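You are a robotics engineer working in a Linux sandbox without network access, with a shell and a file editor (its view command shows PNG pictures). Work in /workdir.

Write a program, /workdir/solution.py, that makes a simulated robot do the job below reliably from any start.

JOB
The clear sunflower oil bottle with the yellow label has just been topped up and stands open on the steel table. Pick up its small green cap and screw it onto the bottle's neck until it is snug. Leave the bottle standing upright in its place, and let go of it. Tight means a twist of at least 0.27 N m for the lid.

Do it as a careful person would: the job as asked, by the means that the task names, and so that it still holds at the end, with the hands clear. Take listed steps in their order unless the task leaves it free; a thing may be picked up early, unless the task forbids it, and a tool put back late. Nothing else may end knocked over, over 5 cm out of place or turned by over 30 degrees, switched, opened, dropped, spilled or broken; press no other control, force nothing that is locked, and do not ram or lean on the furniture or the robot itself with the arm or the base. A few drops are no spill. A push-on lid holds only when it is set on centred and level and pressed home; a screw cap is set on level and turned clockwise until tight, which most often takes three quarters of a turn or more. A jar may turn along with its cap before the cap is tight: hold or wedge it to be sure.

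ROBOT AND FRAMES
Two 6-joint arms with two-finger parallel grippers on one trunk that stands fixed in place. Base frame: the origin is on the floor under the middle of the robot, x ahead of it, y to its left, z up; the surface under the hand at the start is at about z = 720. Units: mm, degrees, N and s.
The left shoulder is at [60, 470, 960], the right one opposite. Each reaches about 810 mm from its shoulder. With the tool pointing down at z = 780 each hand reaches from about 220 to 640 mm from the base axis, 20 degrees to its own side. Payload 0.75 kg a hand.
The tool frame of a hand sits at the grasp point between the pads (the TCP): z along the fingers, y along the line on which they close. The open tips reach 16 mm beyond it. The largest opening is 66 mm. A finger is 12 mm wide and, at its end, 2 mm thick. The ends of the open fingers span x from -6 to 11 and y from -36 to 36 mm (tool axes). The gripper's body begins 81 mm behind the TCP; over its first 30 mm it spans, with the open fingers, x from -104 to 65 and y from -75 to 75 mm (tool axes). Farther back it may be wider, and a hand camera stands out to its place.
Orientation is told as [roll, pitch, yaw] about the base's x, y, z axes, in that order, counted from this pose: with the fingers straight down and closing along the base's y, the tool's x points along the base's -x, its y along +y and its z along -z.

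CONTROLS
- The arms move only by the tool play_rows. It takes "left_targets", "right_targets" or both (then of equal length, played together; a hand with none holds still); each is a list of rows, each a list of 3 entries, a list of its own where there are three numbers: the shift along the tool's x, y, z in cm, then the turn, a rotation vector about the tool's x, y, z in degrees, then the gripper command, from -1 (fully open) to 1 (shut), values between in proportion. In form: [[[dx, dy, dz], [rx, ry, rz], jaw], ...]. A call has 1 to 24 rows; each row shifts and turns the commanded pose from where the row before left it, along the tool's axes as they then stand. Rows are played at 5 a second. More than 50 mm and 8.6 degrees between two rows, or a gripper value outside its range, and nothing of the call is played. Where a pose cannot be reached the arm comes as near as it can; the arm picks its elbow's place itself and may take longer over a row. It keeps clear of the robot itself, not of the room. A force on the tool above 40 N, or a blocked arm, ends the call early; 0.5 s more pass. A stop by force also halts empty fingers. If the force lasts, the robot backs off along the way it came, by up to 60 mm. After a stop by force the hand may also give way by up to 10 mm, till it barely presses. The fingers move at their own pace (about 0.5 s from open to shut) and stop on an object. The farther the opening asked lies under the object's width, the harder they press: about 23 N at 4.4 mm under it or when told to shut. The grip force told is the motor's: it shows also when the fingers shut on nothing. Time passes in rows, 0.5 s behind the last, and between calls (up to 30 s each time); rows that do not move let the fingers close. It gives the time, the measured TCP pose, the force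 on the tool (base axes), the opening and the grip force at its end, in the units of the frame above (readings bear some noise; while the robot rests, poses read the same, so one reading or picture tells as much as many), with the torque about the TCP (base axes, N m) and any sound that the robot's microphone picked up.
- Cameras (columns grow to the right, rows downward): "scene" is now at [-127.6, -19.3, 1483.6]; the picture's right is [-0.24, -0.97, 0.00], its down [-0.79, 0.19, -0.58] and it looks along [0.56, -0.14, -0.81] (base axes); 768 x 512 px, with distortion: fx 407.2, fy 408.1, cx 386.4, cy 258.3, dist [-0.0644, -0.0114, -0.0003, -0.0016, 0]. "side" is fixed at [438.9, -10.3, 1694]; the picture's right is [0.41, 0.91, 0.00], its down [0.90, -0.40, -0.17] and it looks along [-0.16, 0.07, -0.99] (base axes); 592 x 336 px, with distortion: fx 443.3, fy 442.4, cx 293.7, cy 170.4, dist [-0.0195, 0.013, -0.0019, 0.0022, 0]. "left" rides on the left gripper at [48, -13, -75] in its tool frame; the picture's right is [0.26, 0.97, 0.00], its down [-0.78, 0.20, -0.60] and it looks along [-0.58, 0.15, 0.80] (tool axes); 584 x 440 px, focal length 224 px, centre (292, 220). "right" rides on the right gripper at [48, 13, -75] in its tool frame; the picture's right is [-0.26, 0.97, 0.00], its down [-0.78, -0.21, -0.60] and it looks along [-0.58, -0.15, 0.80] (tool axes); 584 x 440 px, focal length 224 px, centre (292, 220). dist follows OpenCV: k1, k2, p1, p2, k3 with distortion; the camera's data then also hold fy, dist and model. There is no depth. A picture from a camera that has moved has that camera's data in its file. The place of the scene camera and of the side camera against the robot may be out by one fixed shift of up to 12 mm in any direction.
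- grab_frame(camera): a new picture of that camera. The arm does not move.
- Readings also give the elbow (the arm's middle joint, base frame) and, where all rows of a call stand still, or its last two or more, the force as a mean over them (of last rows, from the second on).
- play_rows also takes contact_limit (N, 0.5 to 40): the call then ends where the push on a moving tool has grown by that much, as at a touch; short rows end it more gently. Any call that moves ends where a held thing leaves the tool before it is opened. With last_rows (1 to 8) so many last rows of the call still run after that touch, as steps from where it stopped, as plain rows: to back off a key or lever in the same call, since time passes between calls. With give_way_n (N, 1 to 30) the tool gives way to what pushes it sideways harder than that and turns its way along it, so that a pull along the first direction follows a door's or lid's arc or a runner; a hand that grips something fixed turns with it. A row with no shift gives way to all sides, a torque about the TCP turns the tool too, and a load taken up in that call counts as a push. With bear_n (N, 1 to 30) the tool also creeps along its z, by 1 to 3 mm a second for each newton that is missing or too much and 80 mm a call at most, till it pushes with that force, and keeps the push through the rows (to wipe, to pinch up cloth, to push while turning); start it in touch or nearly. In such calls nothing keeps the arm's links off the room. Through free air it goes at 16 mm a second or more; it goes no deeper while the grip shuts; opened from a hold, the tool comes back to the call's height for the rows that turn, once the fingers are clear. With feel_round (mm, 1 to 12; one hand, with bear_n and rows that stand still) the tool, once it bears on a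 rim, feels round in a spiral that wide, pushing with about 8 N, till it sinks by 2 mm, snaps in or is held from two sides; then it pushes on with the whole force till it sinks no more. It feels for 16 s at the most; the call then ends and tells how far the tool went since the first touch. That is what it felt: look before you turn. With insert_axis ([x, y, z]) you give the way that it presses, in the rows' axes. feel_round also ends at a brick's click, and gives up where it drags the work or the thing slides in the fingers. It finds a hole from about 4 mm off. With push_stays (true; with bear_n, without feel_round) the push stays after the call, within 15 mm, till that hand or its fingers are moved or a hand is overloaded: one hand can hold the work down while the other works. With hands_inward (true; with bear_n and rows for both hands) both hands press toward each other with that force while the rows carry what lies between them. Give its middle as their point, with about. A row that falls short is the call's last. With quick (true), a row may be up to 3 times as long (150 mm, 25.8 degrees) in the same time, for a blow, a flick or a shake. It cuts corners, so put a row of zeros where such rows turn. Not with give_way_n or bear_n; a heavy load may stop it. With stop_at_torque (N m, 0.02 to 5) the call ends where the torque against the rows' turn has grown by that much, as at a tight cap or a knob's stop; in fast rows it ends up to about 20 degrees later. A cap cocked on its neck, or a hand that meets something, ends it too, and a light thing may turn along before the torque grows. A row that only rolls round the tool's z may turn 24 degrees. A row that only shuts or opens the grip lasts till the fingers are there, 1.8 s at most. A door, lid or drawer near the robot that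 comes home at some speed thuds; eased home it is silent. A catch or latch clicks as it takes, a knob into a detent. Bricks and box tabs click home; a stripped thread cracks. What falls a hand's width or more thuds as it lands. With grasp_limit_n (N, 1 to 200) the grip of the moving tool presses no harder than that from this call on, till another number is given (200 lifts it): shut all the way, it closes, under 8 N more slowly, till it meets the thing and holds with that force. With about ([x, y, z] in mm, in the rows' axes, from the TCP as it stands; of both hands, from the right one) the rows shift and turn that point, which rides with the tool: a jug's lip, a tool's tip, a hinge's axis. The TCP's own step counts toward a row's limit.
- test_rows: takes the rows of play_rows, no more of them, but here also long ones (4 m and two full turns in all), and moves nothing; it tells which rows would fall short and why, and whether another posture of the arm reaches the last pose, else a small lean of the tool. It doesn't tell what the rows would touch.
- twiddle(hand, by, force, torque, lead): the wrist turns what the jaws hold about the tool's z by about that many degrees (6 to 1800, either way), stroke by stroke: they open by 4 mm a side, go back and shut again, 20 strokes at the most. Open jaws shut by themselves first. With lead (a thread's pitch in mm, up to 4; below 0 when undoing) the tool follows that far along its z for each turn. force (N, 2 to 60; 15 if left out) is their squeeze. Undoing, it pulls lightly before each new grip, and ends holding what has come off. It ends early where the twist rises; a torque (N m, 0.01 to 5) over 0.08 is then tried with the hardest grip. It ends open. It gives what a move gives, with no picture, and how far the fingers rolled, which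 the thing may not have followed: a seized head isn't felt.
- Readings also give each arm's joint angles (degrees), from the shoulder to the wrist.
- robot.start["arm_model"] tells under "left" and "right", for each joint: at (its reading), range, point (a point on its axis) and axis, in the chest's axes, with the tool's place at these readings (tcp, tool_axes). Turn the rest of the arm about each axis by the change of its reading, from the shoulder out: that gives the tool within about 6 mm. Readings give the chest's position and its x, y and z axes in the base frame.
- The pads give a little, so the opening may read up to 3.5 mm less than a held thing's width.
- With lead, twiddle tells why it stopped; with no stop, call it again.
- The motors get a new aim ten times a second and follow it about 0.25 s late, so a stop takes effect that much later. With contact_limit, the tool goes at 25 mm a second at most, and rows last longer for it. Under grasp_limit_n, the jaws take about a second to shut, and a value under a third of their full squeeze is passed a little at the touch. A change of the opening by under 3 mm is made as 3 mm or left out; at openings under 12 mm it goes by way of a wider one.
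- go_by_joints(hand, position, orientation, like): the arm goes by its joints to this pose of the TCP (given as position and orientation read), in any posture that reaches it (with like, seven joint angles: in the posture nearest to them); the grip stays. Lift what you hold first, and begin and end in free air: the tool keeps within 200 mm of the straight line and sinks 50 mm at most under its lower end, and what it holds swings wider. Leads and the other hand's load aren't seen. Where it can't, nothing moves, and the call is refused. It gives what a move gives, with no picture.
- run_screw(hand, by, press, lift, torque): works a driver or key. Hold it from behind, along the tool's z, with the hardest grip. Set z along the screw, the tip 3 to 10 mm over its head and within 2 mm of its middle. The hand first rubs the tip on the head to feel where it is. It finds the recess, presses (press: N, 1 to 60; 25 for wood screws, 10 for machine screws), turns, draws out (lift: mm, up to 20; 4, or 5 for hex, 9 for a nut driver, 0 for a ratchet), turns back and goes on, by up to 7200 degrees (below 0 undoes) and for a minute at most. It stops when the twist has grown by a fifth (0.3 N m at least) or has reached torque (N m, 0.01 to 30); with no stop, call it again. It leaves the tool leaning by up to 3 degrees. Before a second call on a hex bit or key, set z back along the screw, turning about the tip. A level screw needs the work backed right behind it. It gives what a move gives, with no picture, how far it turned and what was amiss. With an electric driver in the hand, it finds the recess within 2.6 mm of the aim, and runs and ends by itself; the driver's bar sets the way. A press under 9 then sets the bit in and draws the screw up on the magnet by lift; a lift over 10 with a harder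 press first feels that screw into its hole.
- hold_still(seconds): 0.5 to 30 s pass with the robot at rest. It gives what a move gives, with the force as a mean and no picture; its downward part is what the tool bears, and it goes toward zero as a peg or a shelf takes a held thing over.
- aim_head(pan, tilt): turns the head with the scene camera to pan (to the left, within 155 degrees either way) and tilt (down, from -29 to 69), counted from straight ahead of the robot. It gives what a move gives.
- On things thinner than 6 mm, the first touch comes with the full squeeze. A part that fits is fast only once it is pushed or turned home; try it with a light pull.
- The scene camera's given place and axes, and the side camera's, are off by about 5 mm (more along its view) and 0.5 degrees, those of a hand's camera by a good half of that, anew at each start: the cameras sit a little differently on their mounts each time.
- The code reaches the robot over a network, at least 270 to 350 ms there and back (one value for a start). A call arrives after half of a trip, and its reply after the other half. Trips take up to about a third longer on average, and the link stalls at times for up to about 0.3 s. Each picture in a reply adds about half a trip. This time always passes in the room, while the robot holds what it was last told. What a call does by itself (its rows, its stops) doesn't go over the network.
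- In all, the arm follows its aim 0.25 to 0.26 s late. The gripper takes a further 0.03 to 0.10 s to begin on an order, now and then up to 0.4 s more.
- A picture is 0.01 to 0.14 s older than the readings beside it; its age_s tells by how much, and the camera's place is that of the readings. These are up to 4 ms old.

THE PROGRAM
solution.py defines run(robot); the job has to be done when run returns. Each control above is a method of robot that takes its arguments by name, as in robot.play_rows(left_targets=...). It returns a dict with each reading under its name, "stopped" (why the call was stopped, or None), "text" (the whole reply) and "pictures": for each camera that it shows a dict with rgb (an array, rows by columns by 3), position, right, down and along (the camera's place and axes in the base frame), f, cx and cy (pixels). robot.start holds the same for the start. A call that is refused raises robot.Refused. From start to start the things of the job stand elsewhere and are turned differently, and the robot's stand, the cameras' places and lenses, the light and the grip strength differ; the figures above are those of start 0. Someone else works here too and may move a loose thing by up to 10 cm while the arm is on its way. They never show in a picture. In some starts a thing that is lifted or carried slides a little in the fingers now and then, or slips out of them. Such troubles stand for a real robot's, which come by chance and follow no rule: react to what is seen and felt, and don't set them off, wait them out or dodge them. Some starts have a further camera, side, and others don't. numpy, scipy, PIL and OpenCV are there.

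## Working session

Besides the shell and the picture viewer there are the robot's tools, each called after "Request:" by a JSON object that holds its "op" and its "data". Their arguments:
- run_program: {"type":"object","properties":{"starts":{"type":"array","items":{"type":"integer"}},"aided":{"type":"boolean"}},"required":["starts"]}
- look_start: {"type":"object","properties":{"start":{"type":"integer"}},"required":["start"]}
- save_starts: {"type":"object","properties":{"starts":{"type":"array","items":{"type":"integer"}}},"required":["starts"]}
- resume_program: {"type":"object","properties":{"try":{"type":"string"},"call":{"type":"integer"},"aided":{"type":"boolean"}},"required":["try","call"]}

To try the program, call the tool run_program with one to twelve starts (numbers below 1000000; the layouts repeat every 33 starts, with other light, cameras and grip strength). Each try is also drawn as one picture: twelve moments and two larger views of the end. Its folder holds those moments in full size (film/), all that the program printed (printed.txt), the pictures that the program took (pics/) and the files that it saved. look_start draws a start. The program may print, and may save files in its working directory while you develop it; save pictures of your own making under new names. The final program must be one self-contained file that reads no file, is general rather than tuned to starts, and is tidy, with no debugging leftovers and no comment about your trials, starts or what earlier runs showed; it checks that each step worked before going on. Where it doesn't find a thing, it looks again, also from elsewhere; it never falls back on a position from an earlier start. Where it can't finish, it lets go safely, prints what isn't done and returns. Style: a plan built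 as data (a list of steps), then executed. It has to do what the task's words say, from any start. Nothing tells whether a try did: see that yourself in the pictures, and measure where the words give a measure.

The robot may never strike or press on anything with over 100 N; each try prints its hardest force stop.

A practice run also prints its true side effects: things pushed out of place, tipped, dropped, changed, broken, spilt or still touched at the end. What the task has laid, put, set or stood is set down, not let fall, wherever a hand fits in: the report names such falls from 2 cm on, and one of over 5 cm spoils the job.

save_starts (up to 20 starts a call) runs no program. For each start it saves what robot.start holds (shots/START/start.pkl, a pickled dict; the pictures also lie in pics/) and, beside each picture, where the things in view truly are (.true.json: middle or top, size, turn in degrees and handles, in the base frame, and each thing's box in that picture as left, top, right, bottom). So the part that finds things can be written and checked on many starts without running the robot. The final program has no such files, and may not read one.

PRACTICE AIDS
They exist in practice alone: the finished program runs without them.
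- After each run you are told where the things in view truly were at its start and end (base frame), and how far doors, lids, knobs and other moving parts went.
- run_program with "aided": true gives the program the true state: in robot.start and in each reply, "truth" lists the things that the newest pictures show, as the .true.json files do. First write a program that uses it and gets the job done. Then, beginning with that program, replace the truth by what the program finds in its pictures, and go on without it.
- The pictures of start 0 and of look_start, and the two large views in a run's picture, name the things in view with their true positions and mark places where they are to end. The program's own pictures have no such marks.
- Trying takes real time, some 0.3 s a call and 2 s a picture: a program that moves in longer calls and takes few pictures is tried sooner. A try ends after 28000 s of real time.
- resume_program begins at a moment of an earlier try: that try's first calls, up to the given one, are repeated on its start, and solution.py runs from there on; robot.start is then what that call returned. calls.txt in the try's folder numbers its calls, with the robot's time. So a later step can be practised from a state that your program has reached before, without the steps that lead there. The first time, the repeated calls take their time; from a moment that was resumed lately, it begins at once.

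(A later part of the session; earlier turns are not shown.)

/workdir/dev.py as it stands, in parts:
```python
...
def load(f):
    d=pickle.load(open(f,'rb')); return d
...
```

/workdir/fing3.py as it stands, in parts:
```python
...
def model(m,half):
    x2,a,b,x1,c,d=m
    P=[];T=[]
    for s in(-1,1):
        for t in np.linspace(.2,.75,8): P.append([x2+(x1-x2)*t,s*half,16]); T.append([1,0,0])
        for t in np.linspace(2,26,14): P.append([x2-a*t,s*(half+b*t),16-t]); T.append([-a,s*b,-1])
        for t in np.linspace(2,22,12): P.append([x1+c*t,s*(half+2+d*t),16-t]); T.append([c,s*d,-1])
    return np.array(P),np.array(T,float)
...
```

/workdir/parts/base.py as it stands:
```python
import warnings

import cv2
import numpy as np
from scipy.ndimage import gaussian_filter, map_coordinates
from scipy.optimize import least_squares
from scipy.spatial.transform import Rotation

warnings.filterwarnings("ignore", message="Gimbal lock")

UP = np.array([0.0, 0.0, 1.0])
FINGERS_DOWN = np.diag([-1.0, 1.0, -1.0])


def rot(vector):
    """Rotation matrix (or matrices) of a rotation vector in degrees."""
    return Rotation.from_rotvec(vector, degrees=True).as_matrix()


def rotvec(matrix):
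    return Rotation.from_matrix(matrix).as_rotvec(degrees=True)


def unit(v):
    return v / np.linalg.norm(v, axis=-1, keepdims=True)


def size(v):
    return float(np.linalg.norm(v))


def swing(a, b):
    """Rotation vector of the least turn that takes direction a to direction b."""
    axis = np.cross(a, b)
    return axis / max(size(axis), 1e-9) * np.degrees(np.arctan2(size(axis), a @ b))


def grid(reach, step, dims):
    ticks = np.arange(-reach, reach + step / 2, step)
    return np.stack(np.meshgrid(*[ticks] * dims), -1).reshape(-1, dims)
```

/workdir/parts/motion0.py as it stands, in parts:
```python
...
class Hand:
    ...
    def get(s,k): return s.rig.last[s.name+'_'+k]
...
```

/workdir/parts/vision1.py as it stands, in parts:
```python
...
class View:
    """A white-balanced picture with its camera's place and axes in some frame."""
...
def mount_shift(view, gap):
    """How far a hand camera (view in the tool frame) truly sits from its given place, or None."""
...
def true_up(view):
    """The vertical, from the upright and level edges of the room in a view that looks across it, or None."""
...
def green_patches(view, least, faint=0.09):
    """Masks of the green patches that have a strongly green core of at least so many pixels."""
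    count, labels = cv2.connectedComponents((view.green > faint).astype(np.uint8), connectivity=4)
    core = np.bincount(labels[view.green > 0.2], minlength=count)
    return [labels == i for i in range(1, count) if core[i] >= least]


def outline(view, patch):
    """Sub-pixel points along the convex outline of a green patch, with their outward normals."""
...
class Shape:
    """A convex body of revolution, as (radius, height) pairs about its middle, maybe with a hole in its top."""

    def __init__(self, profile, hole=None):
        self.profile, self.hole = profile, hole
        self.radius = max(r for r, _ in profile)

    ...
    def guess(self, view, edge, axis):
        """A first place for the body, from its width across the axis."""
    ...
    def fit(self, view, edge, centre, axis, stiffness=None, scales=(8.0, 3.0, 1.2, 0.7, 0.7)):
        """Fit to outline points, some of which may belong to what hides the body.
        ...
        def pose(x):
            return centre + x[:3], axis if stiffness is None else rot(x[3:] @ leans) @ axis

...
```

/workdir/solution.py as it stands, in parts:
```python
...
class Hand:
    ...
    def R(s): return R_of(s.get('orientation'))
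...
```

```bash
cd /workdir; cat parts/motion0.py parts/kin0.py; cat parts/exp1.py; cat dev.py showp.py montage.py summ.py
```

```text
import warnings, pickle
import numpy as np
from scipy.spatial.transform import Rotation as Rot
warnings.simplefilter('ignore')
np.set_printoptions(precision=1,suppress=True,linewidth=170)
DOWN=np.diag([-1.,1.,-1.])
UP=np.array([0,0,1.])
def rv2R(v): return Rot.from_rotvec(v,degrees=True).as_matrix()
def R2rv(R): return Rot.from_matrix(R).as_rotvec(degrees=True)
def R_of(rpy): return Rot.from_euler('xyz',rpy,degrees=True).as_matrix()@DOWN
def rpy_of(R): return Rot.from_matrix(R@DOWN).as_euler('xyz',degrees=True)
def side_R(az,pitch=0):
    a,p=np.radians([az,pitch])
    z=np.array([np.cos(a)*np.cos(p),np.sin(a)*np.cos(p),-np.sin(p)]); y=np.array([np.sin(a),-np.cos(a),0])
    return np.c_[np.cross(y,z),y,z]
def down_R(az,tilt=0):
    """Fingers down, leaning toward azimuth az by tilt; the camera is on the side away from az."""
    return rv2R([0,0,az])@rv2R([0,-tilt,0])@DOWN
class Hand:
    def __init__(s,rig,name):
        s.rig=rig; s.name=name; s.jaw=-1; s.sync()
    def get(s,k): return s.rig.last[s.name+'_'+k]
    @property
    def p(s): return np.array(s.get('position'))
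    @property
    def R(s): return R_of(s.get('orientation'))
    def sync(s): s.cp,s.cR=s.p,s.R
    def show(s,tag=''):
        r=s.rig.last
        print(s.name[0],tag,r['time_s'],s.p,'dp',s.p-s.cp,'dR',R2rv(s.R@s.cR.T),'F',np.array(s.get('force')),'T',s.get('wrist_torque'),'gap',s.get('finger_gap'),s.get('grasp_force'),r['stopped'] or '')
    def play(s,rows,**k):
        r=s.rig.robot.play_rows(**{s.name+'_targets':rows},**k); s.rig.last=r
        for d,t,j in rows:
            s.cp=s.cp+s.cR@np.array(d)*10; s.cR=s.cR@rv2R(t); s.jaw=j
        if r['stopped']: print('STOP',r['stopped']); s.sync()
        return r
    def rows(s,p,R,step=25,turn=8):
        rv=R2rv(s.cR.T@R); d=np.array(p,float)-s.cp
        n=int(max(1,np.ceil(np.linalg.norm(d)/step),np.ceil(np.linalg.norm(rv)/turn)))
        return [[((s.cR@rv2R(rv*i/n)).T@d/n/10).tolist(),(rv/n).tolist(),s.jaw] for i in range(n)]
    def go(s,p,R=None,step=25,turn=8,still=0,**k):
        rows=s.rows(p,s.cR if R is None else R,step,turn)+[[[0,0,0],[0,0,0],s.jaw]]*still
        for i in range(0,len(rows),24):
            r=s.play(rows[i:i+24],**k)
            if r['stopped']: break
        return r
    def settle(s,p,R,tol=1.0,n=4,v=False):
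        for i in range(n):
            e=p-s.p; w=R2rv(R@s.R.T)
            if v: print('   settle',e,w)
            if np.linalg.norm(e)<tol and np.linalg.norm(w)<0.6*tol: break
            s.go(s.cp+e,rv2R(w)@s.cR)
    def joints(s,p,R,like):
        s.rig.last=s.rig.robot.go_by_joints(hand=s.name,position=list(map(float,p)),orientation=rpy_of(R).tolist(),like=like)
        s.cp,s.cR=np.array(p,float),R
    def grip(s,jaw,n=3,**k):
        s.jaw=jaw
        return s.play([[[0,0,0],[0,0,0],jaw]]*n,**k)
class Rig:
    def __init__(s,robot):
        s.robot=robot; s.last=robot.start; s.L=Hand(s,'left'); s.Rt=Hand(s,'right'); s.n=0
    def shot(s,cam,tag=''):
        g=s.robot.grab_frame(camera=cam); p=g['pictures'][cam]
        s.n+=1
        pickle.dump(dict(pic=p,cam=cam,tag=tag,truth=g.get('truth'),read={k:v for k,v in s.last.items() if k not in('pictures','text','arm_model')}),open('s%02d_%s_%s.pkl'%(s.n,cam,tag),'wb'))
        s.truth=g.get('truth')
        return p
import numpy as np
from scipy.spatial.transform import Rotation as Rot
from scipy.optimize import least_squares
DOWN=np.diag([-1.,1.,-1.])
class Arm:
    def __init__(s,start,hand):
        m=start['arm_model'][hand]
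        s.at=np.array(m['at']); s.rng=np.array(m['range']); s.pt=np.array(m['point']); s.ax=np.array(m['axis'])
        s.tcp=np.array(m['tcp']); s.R=Rot.from_matrix(np.array(m['tool_axes']).T).as_matrix(); s.chest=np.array(start['chest position'])
    def fk(s,q,pts=False):
        R=np.eye(3); t=np.zeros(3); P=[]
        for i in range(7):
            P.append(R@s.pt[i]+t+s.chest)
            if not s.ax[i].any(): continue
            Ri=Rot.from_rotvec(s.ax[i]/np.linalg.norm(s.ax[i])*np.radians(q[i]-s.at[i])).as_matrix()
            t=t+R@(s.pt[i]-Ri@s.pt[i]); R=R@Ri
        if pts: return P
        return R@s.tcp+t+s.chest, R@s.R
    def ik(s,p,R,q0):
        idx=[0,1,3,4,5,6]
        def f(x):
            q=np.zeros(7); q[idx]=x
            pp,RR=s.fk(q)
            return np.r_[pp-p, 200*Rot.from_matrix(RR@R.T).as_rotvec()]
        r=least_squares(f,np.clip(np.array(q0,float)[idx],s.rng[idx,0]+.01,s.rng[idx,1]-.01),bounds=(s.rng[idx,0],s.rng[idx,1]))
        q=np.zeros(7); q[idx]=r.x
        return q,np.linalg.norm(r.fun)
def run(robot):
    g=Rig(robot); L,Rt=g.L,g.Rt
    T={t['name']:t for t in robot.start['truth']}
    b=np.array(T['sunflower oil bottle']['centre']); c=np.array(T['lid']['centre'])
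    L.go([330,330,1110],down_R(-25),step=40); Rt.go([330,-330,1110],DOWN,step=40)
    g.last=robot.aim_head(pan=0,tilt=52)
    g.shot('scene','survey')
    az=np.degrees(np.arctan2(c[1]-470,c[0]-60)); d=np.hypot(c[0]-60,c[1]-470)
    tilt=20 if d>570 else 0
    near=np.linalg.norm(b[:2]-c[:2])<150
    if near: tilt=35
    R=down_R(az,tilt)
    L.go(c-R[:,2]*150+[0,0,30],R); L.show('hover'); g.shot('left','cap150')
    for h in (90,45):
        L.go(c-R[:,2]*h,R); L.settle(c-R[:,2]*h,R,v=True); L.show('cap'); g.shot('left','cap%d'%h)
    L.go(c-R[:,2]*150+[0,0,30],R); L.go([330,330,1110],down_R(-25),step=40)
    rad=np.degrees(np.arctan2(b[1]+470,b[0]-60)); az=rad-20
    R=side_R(az); n=np.array([b[0],b[1],962.])
    Rt.joints(n-R[:,2]*90+[0,0,130],R,[70,20,0,120,35,-60,160]); Rt.show('joints')
    for d,z in ((90,40),(90,0),(45,0)):
        p=n-R[:,2]*d+[0,0,z]
        Rt.go(p,R); Rt.settle(p,R,v=True); Rt.show('neck'); g.shot('right','neck%d_%d'%(d,z))
import pickle,glob,sys,time
exec(open('parts/base.py').read()+open('parts/vision1.py').read())
from montage import montage
np.set_printoptions(precision=1,suppress=True,linewidth=170)
def R_of(rpy): return Rotation.from_euler('xyz',rpy,degrees=True).as_matrix()@FINGERS_DOWN
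def load(f):
    d=pickle.load(open(f,'rb')); return d
def toolview(d):
    h=d['cam']; r=d['read']; p=d['pic']; R=R_of(r[h+'_orientation']); t=np.array(r[h+'_position'])
    return View(p,R.T@(p['position']-t),R.T@np.array([p['right'],p['down'],p['along']]).T),t,R
def zoom(view,pts,extra=(),pad=15,W=450):
    lo=np.maximum(pts.min(0)-pad,0).astype(int); n=int((pts.max(0)+pad-lo).max()); k=W/n
    M=np.array([[k,0,-k*(lo[0]-.5)-.5],[0,k,-k*(lo[1]-.5)-.5]])
    im=cv2.warpAffine((255*np.clip(view.rgb/255,0,1)**.7).astype(np.uint8)[...,::-1].copy(),M,(W,W),flags=cv2.INTER_CUBIC)
    for P,c in [(pts,(0,255,255))]+list(extra):
        for q in P: cv2.circle(im,tuple(((q-lo)*k).astype(int).tolist()),1,c,-1)
    return im
import pickle,sys,cv2,glob
from montage import montage
out,cols,w=sys.argv[1],int(sys.argv[2]),int(sys.argv[3])
ims=[]
for f in sys.argv[4:]:
    i=pickle.load(open(f,'rb'))['pic']['rgb'][...,::-1].copy(); cv2.putText(i,f[5:-4],(3,15),0,0.5,(0,255,255),1); ims.append(i)
cv2.imwrite(out,montage(ims,cols,w))
import cv2, numpy as np, sys
def montage(ims, cols, w=None):
    h0,w0=ims[0].shape[:2]
    if w is None: w=w0
    h=int(h0*w/w0)
    ims=[cv2.resize(i,(w,h),interpolation=cv2.INTER_AREA if w<w0 else cv2.INTER_CUBIC) for i in ims]
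    while len(ims)%cols: ims.append(np.zeros_like(ims[0]))
    return np.vstack([np.hstack(ims[i:i+cols]) for i in range(0,len(ims),cols)])
if __name__=='__main__':
    out=sys.argv[1]; cols=int(sys.argv[2]); w=int(sys.argv[3])
    ims=[]
    for f in sys.argv[4:]:
        i=cv2.imread(f); cv2.putText(i,f[-28:],(3,15),0,0.5,(0,255,255),1); ims.append(i)
    cv2.imwrite(out,montage(ims,cols,w))
import pickle, json, glob, sys, os
import numpy as np
for s in sorted(int(x) for x in os.listdir('shots')):
    d=pickle.load(open(f'shots/{s}/start.pkl','rb'))
    th={}
    for f in glob.glob(f'shots/{s}/pics/*.true.json'):
        for t in json.load(open(f))['things']:
            th[t['name']]=t
    l=th.get('lid'); b=th.get('sunflower oil bottle')
    print(s, 'lid',l and (l['centre'],l['size'],l['tilt']), 'bot',b and (b['centre'],b['size'],b['yaw'],b['foot_top_z']), 'L',d['left_position'],'R',d['right_position'], list(d['pictures'].keys())[3:], d['head pan, tilt'], d['pictures']['scene']['position'], [k for k in th if k not in('lid','sunflower oil bottle')])
```

View /workdir/start0/pics/000_scene.png

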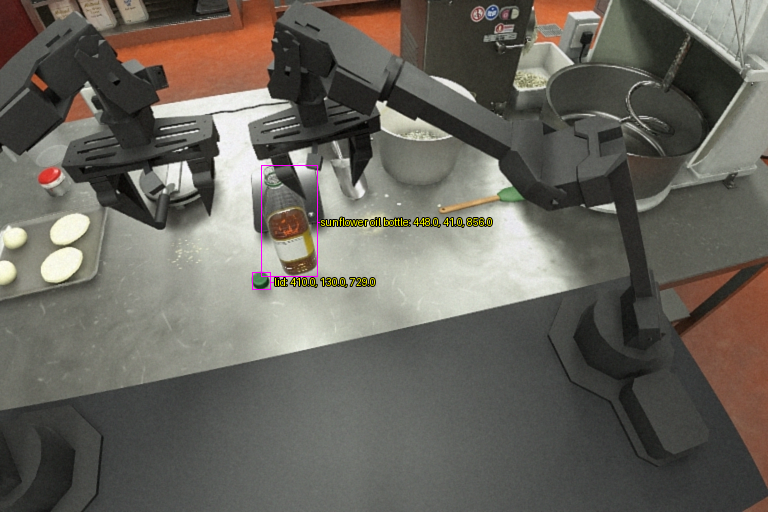

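```bash
cd /workdir; python showp.py viz/a.png 3 584 runs/005_start7/s0[1-7]*.pkl runs/005_start0/s0[67]*.pkl; python - <<'E'
import pickle,json,glob,numpy as np
for s in range(33):
    th={}
    for f in glob.glob(f'shots/{s}/pics/*.true.json'):
        for t in json.load(open(f))['things']: th[t['name']]=t
    l=th.get('lid'); b=th.get('sunflower oil bottle')
    lc=np.array(l['centre']); bc=np.array(b['centre'])
    print(s,lc[:2],bc[:2],b['yaw'],'dL_b %.0f dR_b %.0f dL_c %.0f dR_c %.0f'%(np.hypot(bc[0]-60,bc[1]-470),np.hypot(bc[0]-60,bc[1]+470),np.hypot(lc[0]-60,lc[1]-470),np.hypot(lc[0]-60,lc[1]+470)), 'sep %.0f'%np.linalg.norm((lc-bc)[:2]))
d=pickle.load(open('shots/0/start.pkl','rb'))
print(d['arm_model'])
E
```

```text
0 [410. 130.] [448.  41.] 6.0 dL_b 578 dR_b 642 dL_c 488 dR_c 695 sep 97
1 [460.  30.] [329. -39.] 124.0 dL_b 576 dR_b 508 dL_c 595 dR_c 640 sep 148
2 [460. 130.] [363.  49.] -157.0 dL_b 519 dR_b 601 dL_c 525 dR_c 721 sep 126
3 [510.  30.] [ 528. -194.] -146.0 dL_b 812 dR_b 543 dL_c 629 dR_c 673 sep 225
4 [410.  80.] [312. -49.] 172.0 dL_b 577 dR_b 491 dL_c 524 dR_c 652 sep 162
5 [410.  80.] [ 342. -138.] 104.0 dL_b 670 dR_b 436 dL_c 524 dR_c 652 sep 228
6 [410. 130.] [ 346. -137.] 155.0 dL_b 671 dR_b 439 dL_c 488 dR_c 695 sep 275
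7 [460. 130.] [277.  14.] -23.0 dL_b 505 dR_b 530 dL_c 525 dR_c 721 sep 217
8 [460.  80.] [ 288. -114.] 90.0 dL_b 627 dR_b 423 dL_c 559 dR_c 680 sep 259
9 [510. 130.] [ 418. -115.] 70.0 dL_b 686 dR_b 504 dL_c 564 dR_c 750 sep 262
10 [460.  80.] [ 432. -140.] 132.0 dL_b 714 dR_b 497 dL_c 559 dR_c 680 sep 222
11 [460. 130.] [409. -62.] 12.0 dL_b 636 dR_b 537 dL_c 525 dR_c 721 sep 199
12 [510.  80.] [ 363. -123.] -155.0 dL_b 666 dR_b 461 dL_c 595 dR_c 711 sep 251
13 [460.  30.] [ 305. -178.] 167.0 dL_b 693 dR_b 381 dL_c 595 dR_c 640 sep 259
14 [510. 130.] [532.  21.] -69.0 dL_b 651 dR_b 681 dL_c 564 dR_c 750 sep 111
15 [460.  80.] [ 498. -129.] -43.0 dL_b 742 dR_b 555 dL_c 559 dR_c 680 sep 212
16 [460.  80.] [368. -82.] -109.0 dL_b 632 dR_b 495 dL_c 559 dR_c 680 sep 186
17 [510.  30.] [ 397. -222.] -106.0 dL_b 770 dR_b 418 dL_c 629 dR_c 673 sep 276
18 [460. 130.] [401.   5.] -21.0 dL_b 577 dR_b 585 dL_c 525 dR_c 721 sep 138
19 [410.  80.] [368. -30.] -21.0 dL_b 587 dR_b 537 dL_c 524 dR_c 652 sep 118
20 [510. 130.] [425. -91.] -132.0 dL_b 669 dR_b 526 dL_c 564 dR_c 750 sep 237
21 [510.  30.] [ 519. -161.] -66.0 dL_b 780 dR_b 553 dL_c 629 dR_c 673 sep 191
22 [460.  80.] [364. -50.] 81.0 dL_b 602 dR_b 518 dL_c 559 dR_c 680 sep 162
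23 [460.  80.] [ 335. -120.] 139.0 dL_b 651 dR_b 445 dL_c 559 dR_c 680 sep 236
24 [510.  80.] [494. -79.] -63.0 dL_b 700 dR_b 584 dL_c 595 dR_c 711 sep 160
25 [460.  30.] [ 325. -124.] -63.0 dL_b 650 dR_b 436 dL_c 595 dR_c 640 sep 205
26 [510.  80.] [371.  -3.] -155.0 dL_b 566 dR_b 561 dL_c 595 dR_c 711 sep 162
27 [460.  80.] [ 465. -146.] 89.0 dL_b 737 dR_b 519 dL_c 559 dR_c 680 sep 226
28 [510.  30.] [398. -86.] -58.0 dL_b 651 dR_b 512 dL_c 629 dR_c 673 sep 161
29 [460.  80.] [ 296. -108.] 159.0 dL_b 624 dR_b 432 dL_c 559 dR_c 680 sep 249
30 [410.  30.] [ 340. -161.] -152.0 dL_b 690 dR_b 417 dL_c 562 dR_c 610 sep 203
31 [410.  80.] [ 305. -127.] -88.0 dL_b 645 dR_b 422 dL_c 524 dR_c 652 sep 232
32 [510. 130.] [ 409. -118.] -42.0 dL_b 684 dR_b 496 dL_c 564 dR_c 750 sep 268
{'left': {'at': [59.43, 7.57, 0.0, 67.51, 0.07, 105.48, 59.49], 'range': [[-175.0, 175.0], [-104.0, 70.0], [0.0, 0.0], [2.0, 178.0], [-175.0, 175.0], [-105.0, 126.0], [-175.0, 175.0]], 'point': [[60.0, 470.0, -48.1], [60.0, 470.0, 0.0], [60.0, 470.0, 0.0], [110.1, 385.1, 289.5], [208.4, 218.7, 341.0], [257.5, 135.5, 366.8], [256.9, 136.3, 262.1]], 'axis': [[0.0, 0.0, -1.0], [0.8611, 0.5085, 0.0], [0.0, 0.0, 0.0], [0.8611, 0.5085, 0.0], [-0.4914, 0.832, -0.2575], [0.8612, 0.5082, -0.0012], [0.006, -0.0077, 1.0]], 'slides': [False, False, False, False, False, False, False], 'tcp': [256.4, 137.1, 167.1], 'tool_axes': [[-1.0, -0.0015, 0.0051], [-0.0014, 1.0, 0.0077], [-0.0052, 0.0077, -1.0]]}, 'right': {'at': [61.91, 31.24, 0.0, 36.77, 0.02, 112.81, 61.77], 'range': [[-175.0, 175.0], [-104.0, 70.0], [0.0, 0.0], [2.0, 178.0], [-175.0, 175.0], [-105.0, 126.0], [-175.0, 175.0]], 'point': [[60.0, -470.0, -48.0], [60.0, -470.0, 0.0], [60.0, -470.0, 0.0], [157.2, -287.8, 225.6], [244.6, -124.2, 300.5], [288.2,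 -42.4, 338.0], [287.5, -43.7, 233.2]], 'axis': [[0.0, 0.0, 1.0], [-0.8822, 0.4709, 0.0], [0.0, 0.0, 0.0], [-0.8822, 0.4709, 0.0], [0.4366, 0.818, 0.3744], [-0.8823, 0.4708, 0.0004], [-0.0071, -0.0125, -0.9999]], 'slides': [False, False, False, False, False, False, False], 'tcp': [286.9, -44.9, 138.2], 'tool_axes': [[-1.0, -0.0018, 0.0063], [-0.0018, 0.9999, -0.0125], [-0.0063, -0.0125, -0.9999]]}}
```

View /workdir/viz/a.png

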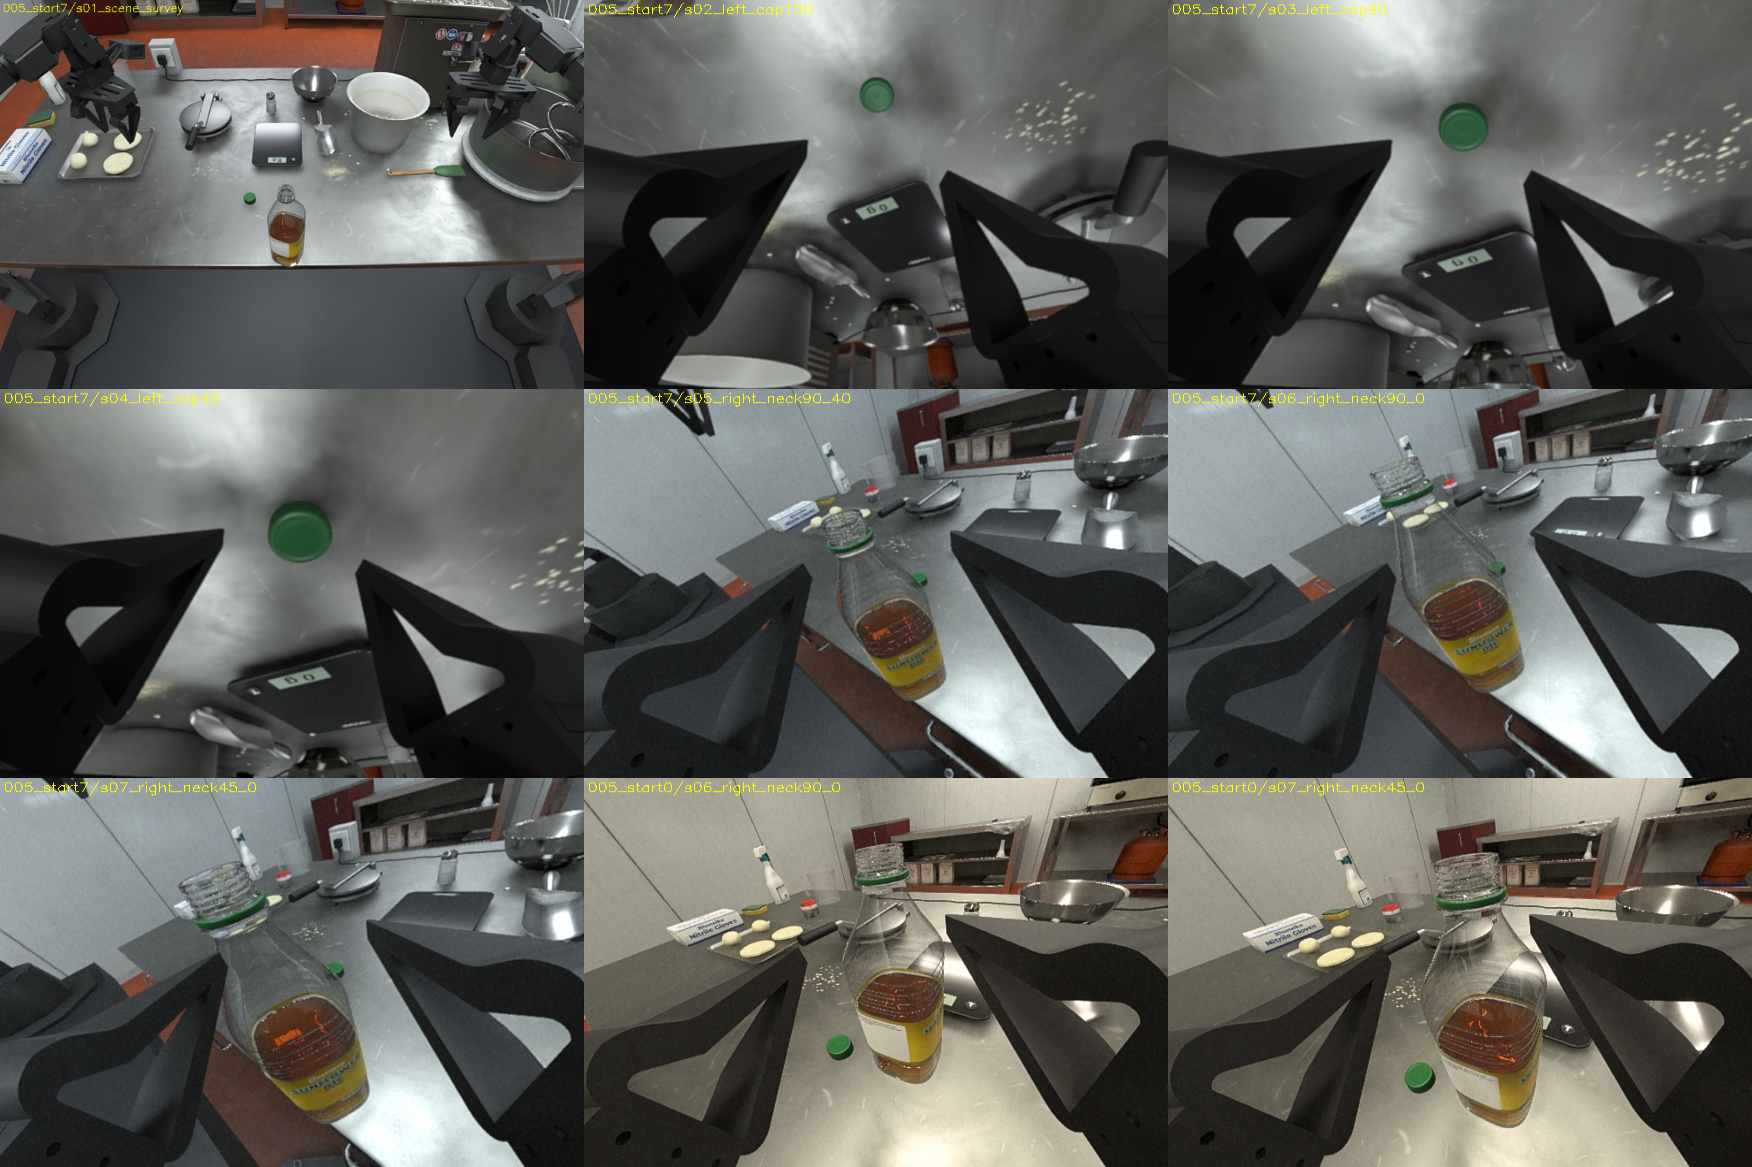

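```bash
cd /workdir; cat > parts/motion.py <<'E'


def sideways(bearing):
    """Tool axes with level fingers pointing along a bearing and the camera on top."""
    return rot([0, 0, bearing]) @ np.array([[0.0, 0, 1], [0, -1, 0], [1, 0, 0]])


def downward(bearing, tilt=0.0):
    """Tool axes with the fingers down, leaning toward a bearing, and the camera looking that way."""
    return rot([0, 0, bearing]) @ rot([0, -tilt, 0]) @ FINGERS_DOWN


def bearing_of(v):
    return float(np.degrees(np.arctan2(v[1], v[0])))


class Link:
    """The robot and its newest readings."""

    def __init__(self, robot):
        self.robot, self.readings = robot, robot.start

    def call(self, control, **arguments):
        self.readings = getattr(self.robot, control)(**arguments)
        return self.readings

    def picture(self, camera):
        return self.robot.grab_frame(camera=camera)["pictures"][camera]


class Hand:
    """One arm with its gripper and camera. `lean` turns the axes as read into the true ones."""

    JOINTS = [0, 1, 3, 4, 5, 6]
    PLAY = np.array([0.8, 3.0, 1.4, 1.4, 1.4, 1.2])  # degrees: a little over each joint's dead band

    def __init__(self, link, side):
        self.link, self.side = link, side
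        self.model = {key: np.array(value) for key, value in link.robot.start["arm_model"][side].items()}
        self.chest = np.array(link.robot.start["chest position"])
        self.shoulder = self.chest + self.model["point"][1]
        self.lean, self.mount, self.jaw = np.eye(3), None, -1.0
        self.aim = self.read_axes

    def read(self, name):
        return np.array(self.link.readings[f"{self.side}_{name}"], float)

    @property
    def position(self):
        return self.read("position")

    @property
    def read_axes(self):
        return Rotation.from_euler("xyz", self.read("orientation"), degrees=True).as_matrix() @ FINGERS_DOWN

    @property
    def axes(self):
        return self.lean @ self.read_axes

    @property
    def gap(self):
        return float(self.read("finger_gap"))

    def jacobian(self):
        """Shift and turn of the TCP for one degree of each joint."""
        angles = self.read("joint angles") - self.model["at"]
        turn, shift, columns = np.eye(3), self.chest, []
        for i in self.JOINTS:
            axis, point = turn @ unit(self.model["axis"][i]), turn @ self.model["point"][i] + shift
            columns.append(np.r_[np.radians(np.cross(axis, self.position - point)), axis])
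            step = rot(axis * angles[i])
            turn, shift = step @ turn, step @ (shift - point) + point
        return np.array(columns).T

    def play(self, steps, **options):
        """Play steps, each a shift and a turn in base axes. Returns why a call was stopped, or None."""
        for first in range(0, len(steps), 24):
            rows = []
            for step in steps[first:first + 24]:
                rows.append([(step[:3] @ self.aim / 10).tolist(), (step[3:] @ self.aim).tolist(), self.jaw])
                self.aim = rot(step[3:]) @ self.aim
            stopped = self.link.call("play_rows", **{f"{self.side}_targets": rows}, **options)["stopped"]
            if stopped:
                self.aim = self.read_axes
                return stopped
        return None

    def way_to(self, position, axes):
        return np.r_[position - self.position, rotvec(self.lean.T @ axes @ self.read_axes.T)]

    @staticmethod
    def split(way, pace=30.0, least=1):
        count = int(max(least, np.ceil(size(way[:3]) / pace), np.ceil(size(way[3:]) / 8)))
        return [way / count] * count

    def move(self, position, axes=None, pace=30.0, **options):
        """Go straight to a pose, at so many millimetres a row."""
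        return self.play(self.split(self.way_to(position, self.axes if axes is None else axes), pace), **options)

    def settle(self, position, axes, heading=-UP, within=0.6):
        """Go exactly to a pose. Every joint comes to rest turning as it would for a move along `heading`,
        so that its friction always lies on the same side and such a move then runs straight."""
        for _ in range(5):
            way, jacobian = self.way_to(position, axes), self.jacobian()
            sense = np.where(np.linalg.solve(jacobian, np.r_[heading, 0, 0, 0]) < -0.02, -1, 1)
            run_up = jacobian @ (sense * self.PLAY)
            stopped = self.play(self.split(way - run_up) + [np.zeros(6)] * 2 + self.split(run_up, least=4))
            way = self.way_to(position, axes)
            if stopped or size(way[:3]) < within and size(way[3:]) < within:
                return stopped
        return None

    def swing_to(self, position, axes, posture):
        """Go to a pose by the joints, in the posture nearest to the given one."""
        self.aim = self.lean.T @ axes
        angles = Rotation.from_matrix(self.aim @ FINGERS_DOWN).as_euler("xyz", degrees=True)
        self.link.call("go_by_joints", hand=self.side, position=position.tolist(), orientation=angles.tolist(),
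                       like=posture)

    def grip(self, opening, force=200):
        """Set the jaws to an opening in millimetres, and return the one they reach."""
        self.jaw = float(np.clip(1 - opening / 33, -1, 1))
        self.play([np.zeros(6)] * 3, grasp_limit_n=force)
        return self.gap

    def look(self):
        """A view from the hand's camera, placed by the best estimate of the hand's pose."""
        picture = self.link.picture(self.side)
        place = (picture["position"] - self.position) @ self.read_axes
        view = View(picture, place, self.read_axes.T @ np.array([picture[k] for k in ("right", "down", "along")]).T)
        if self.mount is None and self.gap > 60:
            self.mount = mount_shift(view, self.gap)
        view.position = self.position + self.axes @ (place + (0 if self.mount is None else self.mount))
        view.axes = self.axes @ view.axes
        return view

    def level_by(self, up, view):
        """Take in that the direction `up`, as seen in a view of this hand, is the true vertical."""
        turn = rot(swing(up, UP))
        self.lean = turn @ self.lean
        view.position, view.axes = self.position + turn @ (view.position - self.position), turn @ view.axes
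E
cat > parts/find.py <<'E'


CAP = Shape([(17.9, -9), (17.72, 6.57), (16.95, 8.27), (15.15, 9)], faint=0.09)
RING = Shape([(18.3, -1.75), (18.3, 1.75)], faint=0.14, hole=(17.0, 1.75))


def find(shape, view, near, reach, axis=UP, stiffness=None):
    """Centre and axis of the green shape that shows best within reach of a point, or None."""
    best, most = None, 0.0
    for patch in green_patches(view, 12, shape.faint):
        edge = outline(view, patch)[0]
        if len(edge) < 20:
            continue
        centre = shape.guess(view, edge, axis)
        if size(centre - near) > reach + 0.2 * size(near - view.position):
            continue
        centre, found_axis, miss = shape.fit(view, edge, centre, axis, stiffness)
        width = 2 * shape.radius * view.focal[0] / size(centre - view.position)
        score = (np.abs(miss) < 0.8).sum() / width
        if size(centre - near) < reach and score > most:
            best, most = (centre, found_axis), score
    return best if most > 1.0 else None
E
sed -i 's/def __init__(self, profile, hole=None):/def __init__(self, profile, faint, hole=None):/; s/self.profile, self.hole = profile, hole/self.profile, self.faint, self.hole = profile, faint, hole/' parts/vision1.py
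cat > parts/devhook.py <<'E'


import pickle, time
np.set_printoptions(precision=1, suppress=True, linewidth=200)
LOG = open('log.txt', 'w', buffering=1)
def log(*a): print(*a, file=LOG)
HANDS = {}
STATE = dict(n=0, calls=0, truth=None, tag='')
def brief(r, side):
    g = lambda k: np.array(r.get(side + '_' + k))
    return '%s p%s F%s T%s gap %s/%s q%s' % (side[0], g('position'), g('force'), np.array2string(g('wrist_torque'), precision=2), g('finger_gap'), g('grasp_force'), g('joint angles'))
def _call(self, control, **arguments):
    self.readings = r = getattr(self.robot, control)(**arguments)
    STATE['calls'] += 1
    sides = [s for s in ('left', 'right') if s + '_targets' in arguments or arguments.get('hand') == s]
    opts = {k: (len(v) if k.endswith('targets') else v) for k, v in arguments.items() if k not in ('position', 'orientation', 'like')}
    known = {'time_s', 'stopped', 'text', 'pictures', 'truth', 'chest position', 'chest axes', 'head pan, tilt'}
    extra = {k: v for k, v in r.items() if k not in known and not k.startswith(('left_', 'right_'))}
    log(' #%d t%.1f' % (STATE['calls'], r['time_s']), control, opts, *[brief(r, s) for s in sides], r['stopped'] or '', extra or '')
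    notes = [l for l in r['text'].split('\n') if l and not l.startswith(('left_', 'right_', 'time_s', 'chest', 'head pan'))]
    if notes: log('      TEXT', ' | '.join(notes)[:600])
    return r
def _picture(self, camera):
    g = self.robot.grab_frame(camera=camera); p = g['pictures'][camera]
    STATE['n'] += 1; STATE['calls'] += 1; STATE['truth'] = g.get('truth')
    h = HANDS.get(camera)
    name = 's%02d_%s_%s.pkl' % (STATE['n'], camera, STATE['tag'])
    pickle.dump(dict(pic=p, cam=camera, truth=g.get('truth'), lean=h and h.lean, mount=h and h.mount,
                     read={k: v for k, v in self.readings.items() if k not in ('pictures', 'text', 'arm_model')}), open(name, 'wb'))
    log(' #%d' % STATE['calls'], name, [(t['name'][:3], t['centre'], t['yaw'], t['tilt']) for t in g.get('truth') or [] if t['name'] in ('lid', 'sunflower oil bottle')])
    return p
Link.call, Link.picture = _call, _picture
_hand_init = Hand.__init__
def _init(self, link, side):
    _hand_init(self, link, side); HANDS[side] = self
Hand.__init__ = _init
def tag(t): STATE['tag'] = t; log('==', t)
E
cat > parts/exp3.py <<'E'


def run(robot):
    link = Link(robot); L, R = Hand(link, 'left'), Hand(link, 'right')
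    T = {t['name']: t for t in robot.start['truth']}
    b = np.array(T['sunflower oil bottle']['centre'])
    L.move(np.array([330, 330, 1110.]), downward(-25), 40); R.move(np.array([330, -330, 1110.]), downward(0), 40)
    ring = np.array([b[0], b[1], 972.])
    A = sideways(bearing_of(ring - R.shoulder) - 20)
    R.swing_to(ring - A[:, 2] * 90 + UP * 120, A, [70, 20, 0, 120, 35, -60, 160])
    tag('neck')
    R.move(ring - A[:, 2] * 90 + UP * 10, A)
    for d in (45, 0, 0):
        v = R.look(); up = true_up(v)
        if up is not None: R.level_by(up, v)
        f = find(RING, v, ring, 45)
        log('mount', R.mount, 'lean', rotvec(R.lean), 'ring', f, f and (f[0] - R.position) @ R.axes)
        if f: ring = f[0]
        R.settle(ring - A[:, 2] * (d + 4) - UP * 10, A, heading=A[:, 2] * 0 - UP)
        log('settled', R.way_to(ring - A[:, 2] * (d + 4) - UP * 10, A))
    for dz in (8, 0, -6, -10, -14, -18, -24):
        tag('probe%d' % dz)
        R.settle(ring - A[:, 2] * 4 + UP * dz, A)
        g = R.grip(0, 5); R.play([np.zeros(6)] * 4); g = R.gap
        v = R.look(); f = find(RING, v, ring, 20)
        log('PROBE', dz, g, f and (f[0] - R.position) @ R.axes)
        R.grip(66)
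E
cat > build.sh <<'E'
#!/bin/bash
# usage: build.sh part1 part2 ...
cd /workdir/parts; cat base.py vision1.py find.py motion.py "$@" > ../solution.py; python -m py_compile ../solution.py
E
chmod +x build.sh; ./build.sh devhook.py exp3.py
```

```text
(no output)
```

Request:
{"op": "run_program", "data": {"starts": [5], "aided": true}}

```text
start 5: the program ran to its end; ended at 168 s after 81 calls; force stops 0; side effects: none; picture: runs/007_start5/film.png
truly, at the start (base frame, mm): lid middle [410.0, 80.0, 729.0], turned -90.0 degrees; sunflower oil bottle middle [342.0, -138.0, 856.0], turned 104.0 degrees
truly, at the end (base frame, mm): lid middle [410.0, 80.0, 729.0], turned -90.0 degrees; sunflower oil bottle middle [342.0, -138.0, 856.0], turned 104.0 degrees; kitchen scale tare button middle [564.0, -55.0, 739.0], slid to -0.0 (shut 0.0, open 2.0); right table drawer middle [375.0, -145.0, 592.0], slid to 0.0 (shut 0.0, open 380.0); kitchen scale middle [650.0, 0.0, 729.0], turned -90.0 degrees; flour scoop middle [710.0, -165.0, 741.0], turned 7.0 degrees
truly, parts that move: kitchen scale tare button slides from 0 (shut) to 2 (open) mm: -0 at the start, -0 to -0 on the way, -0 at the end; right table drawer slides from 0 (shut) to 380 (open) mm: 0 at the start, 0 to 0 on the way, 0 at the end
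```

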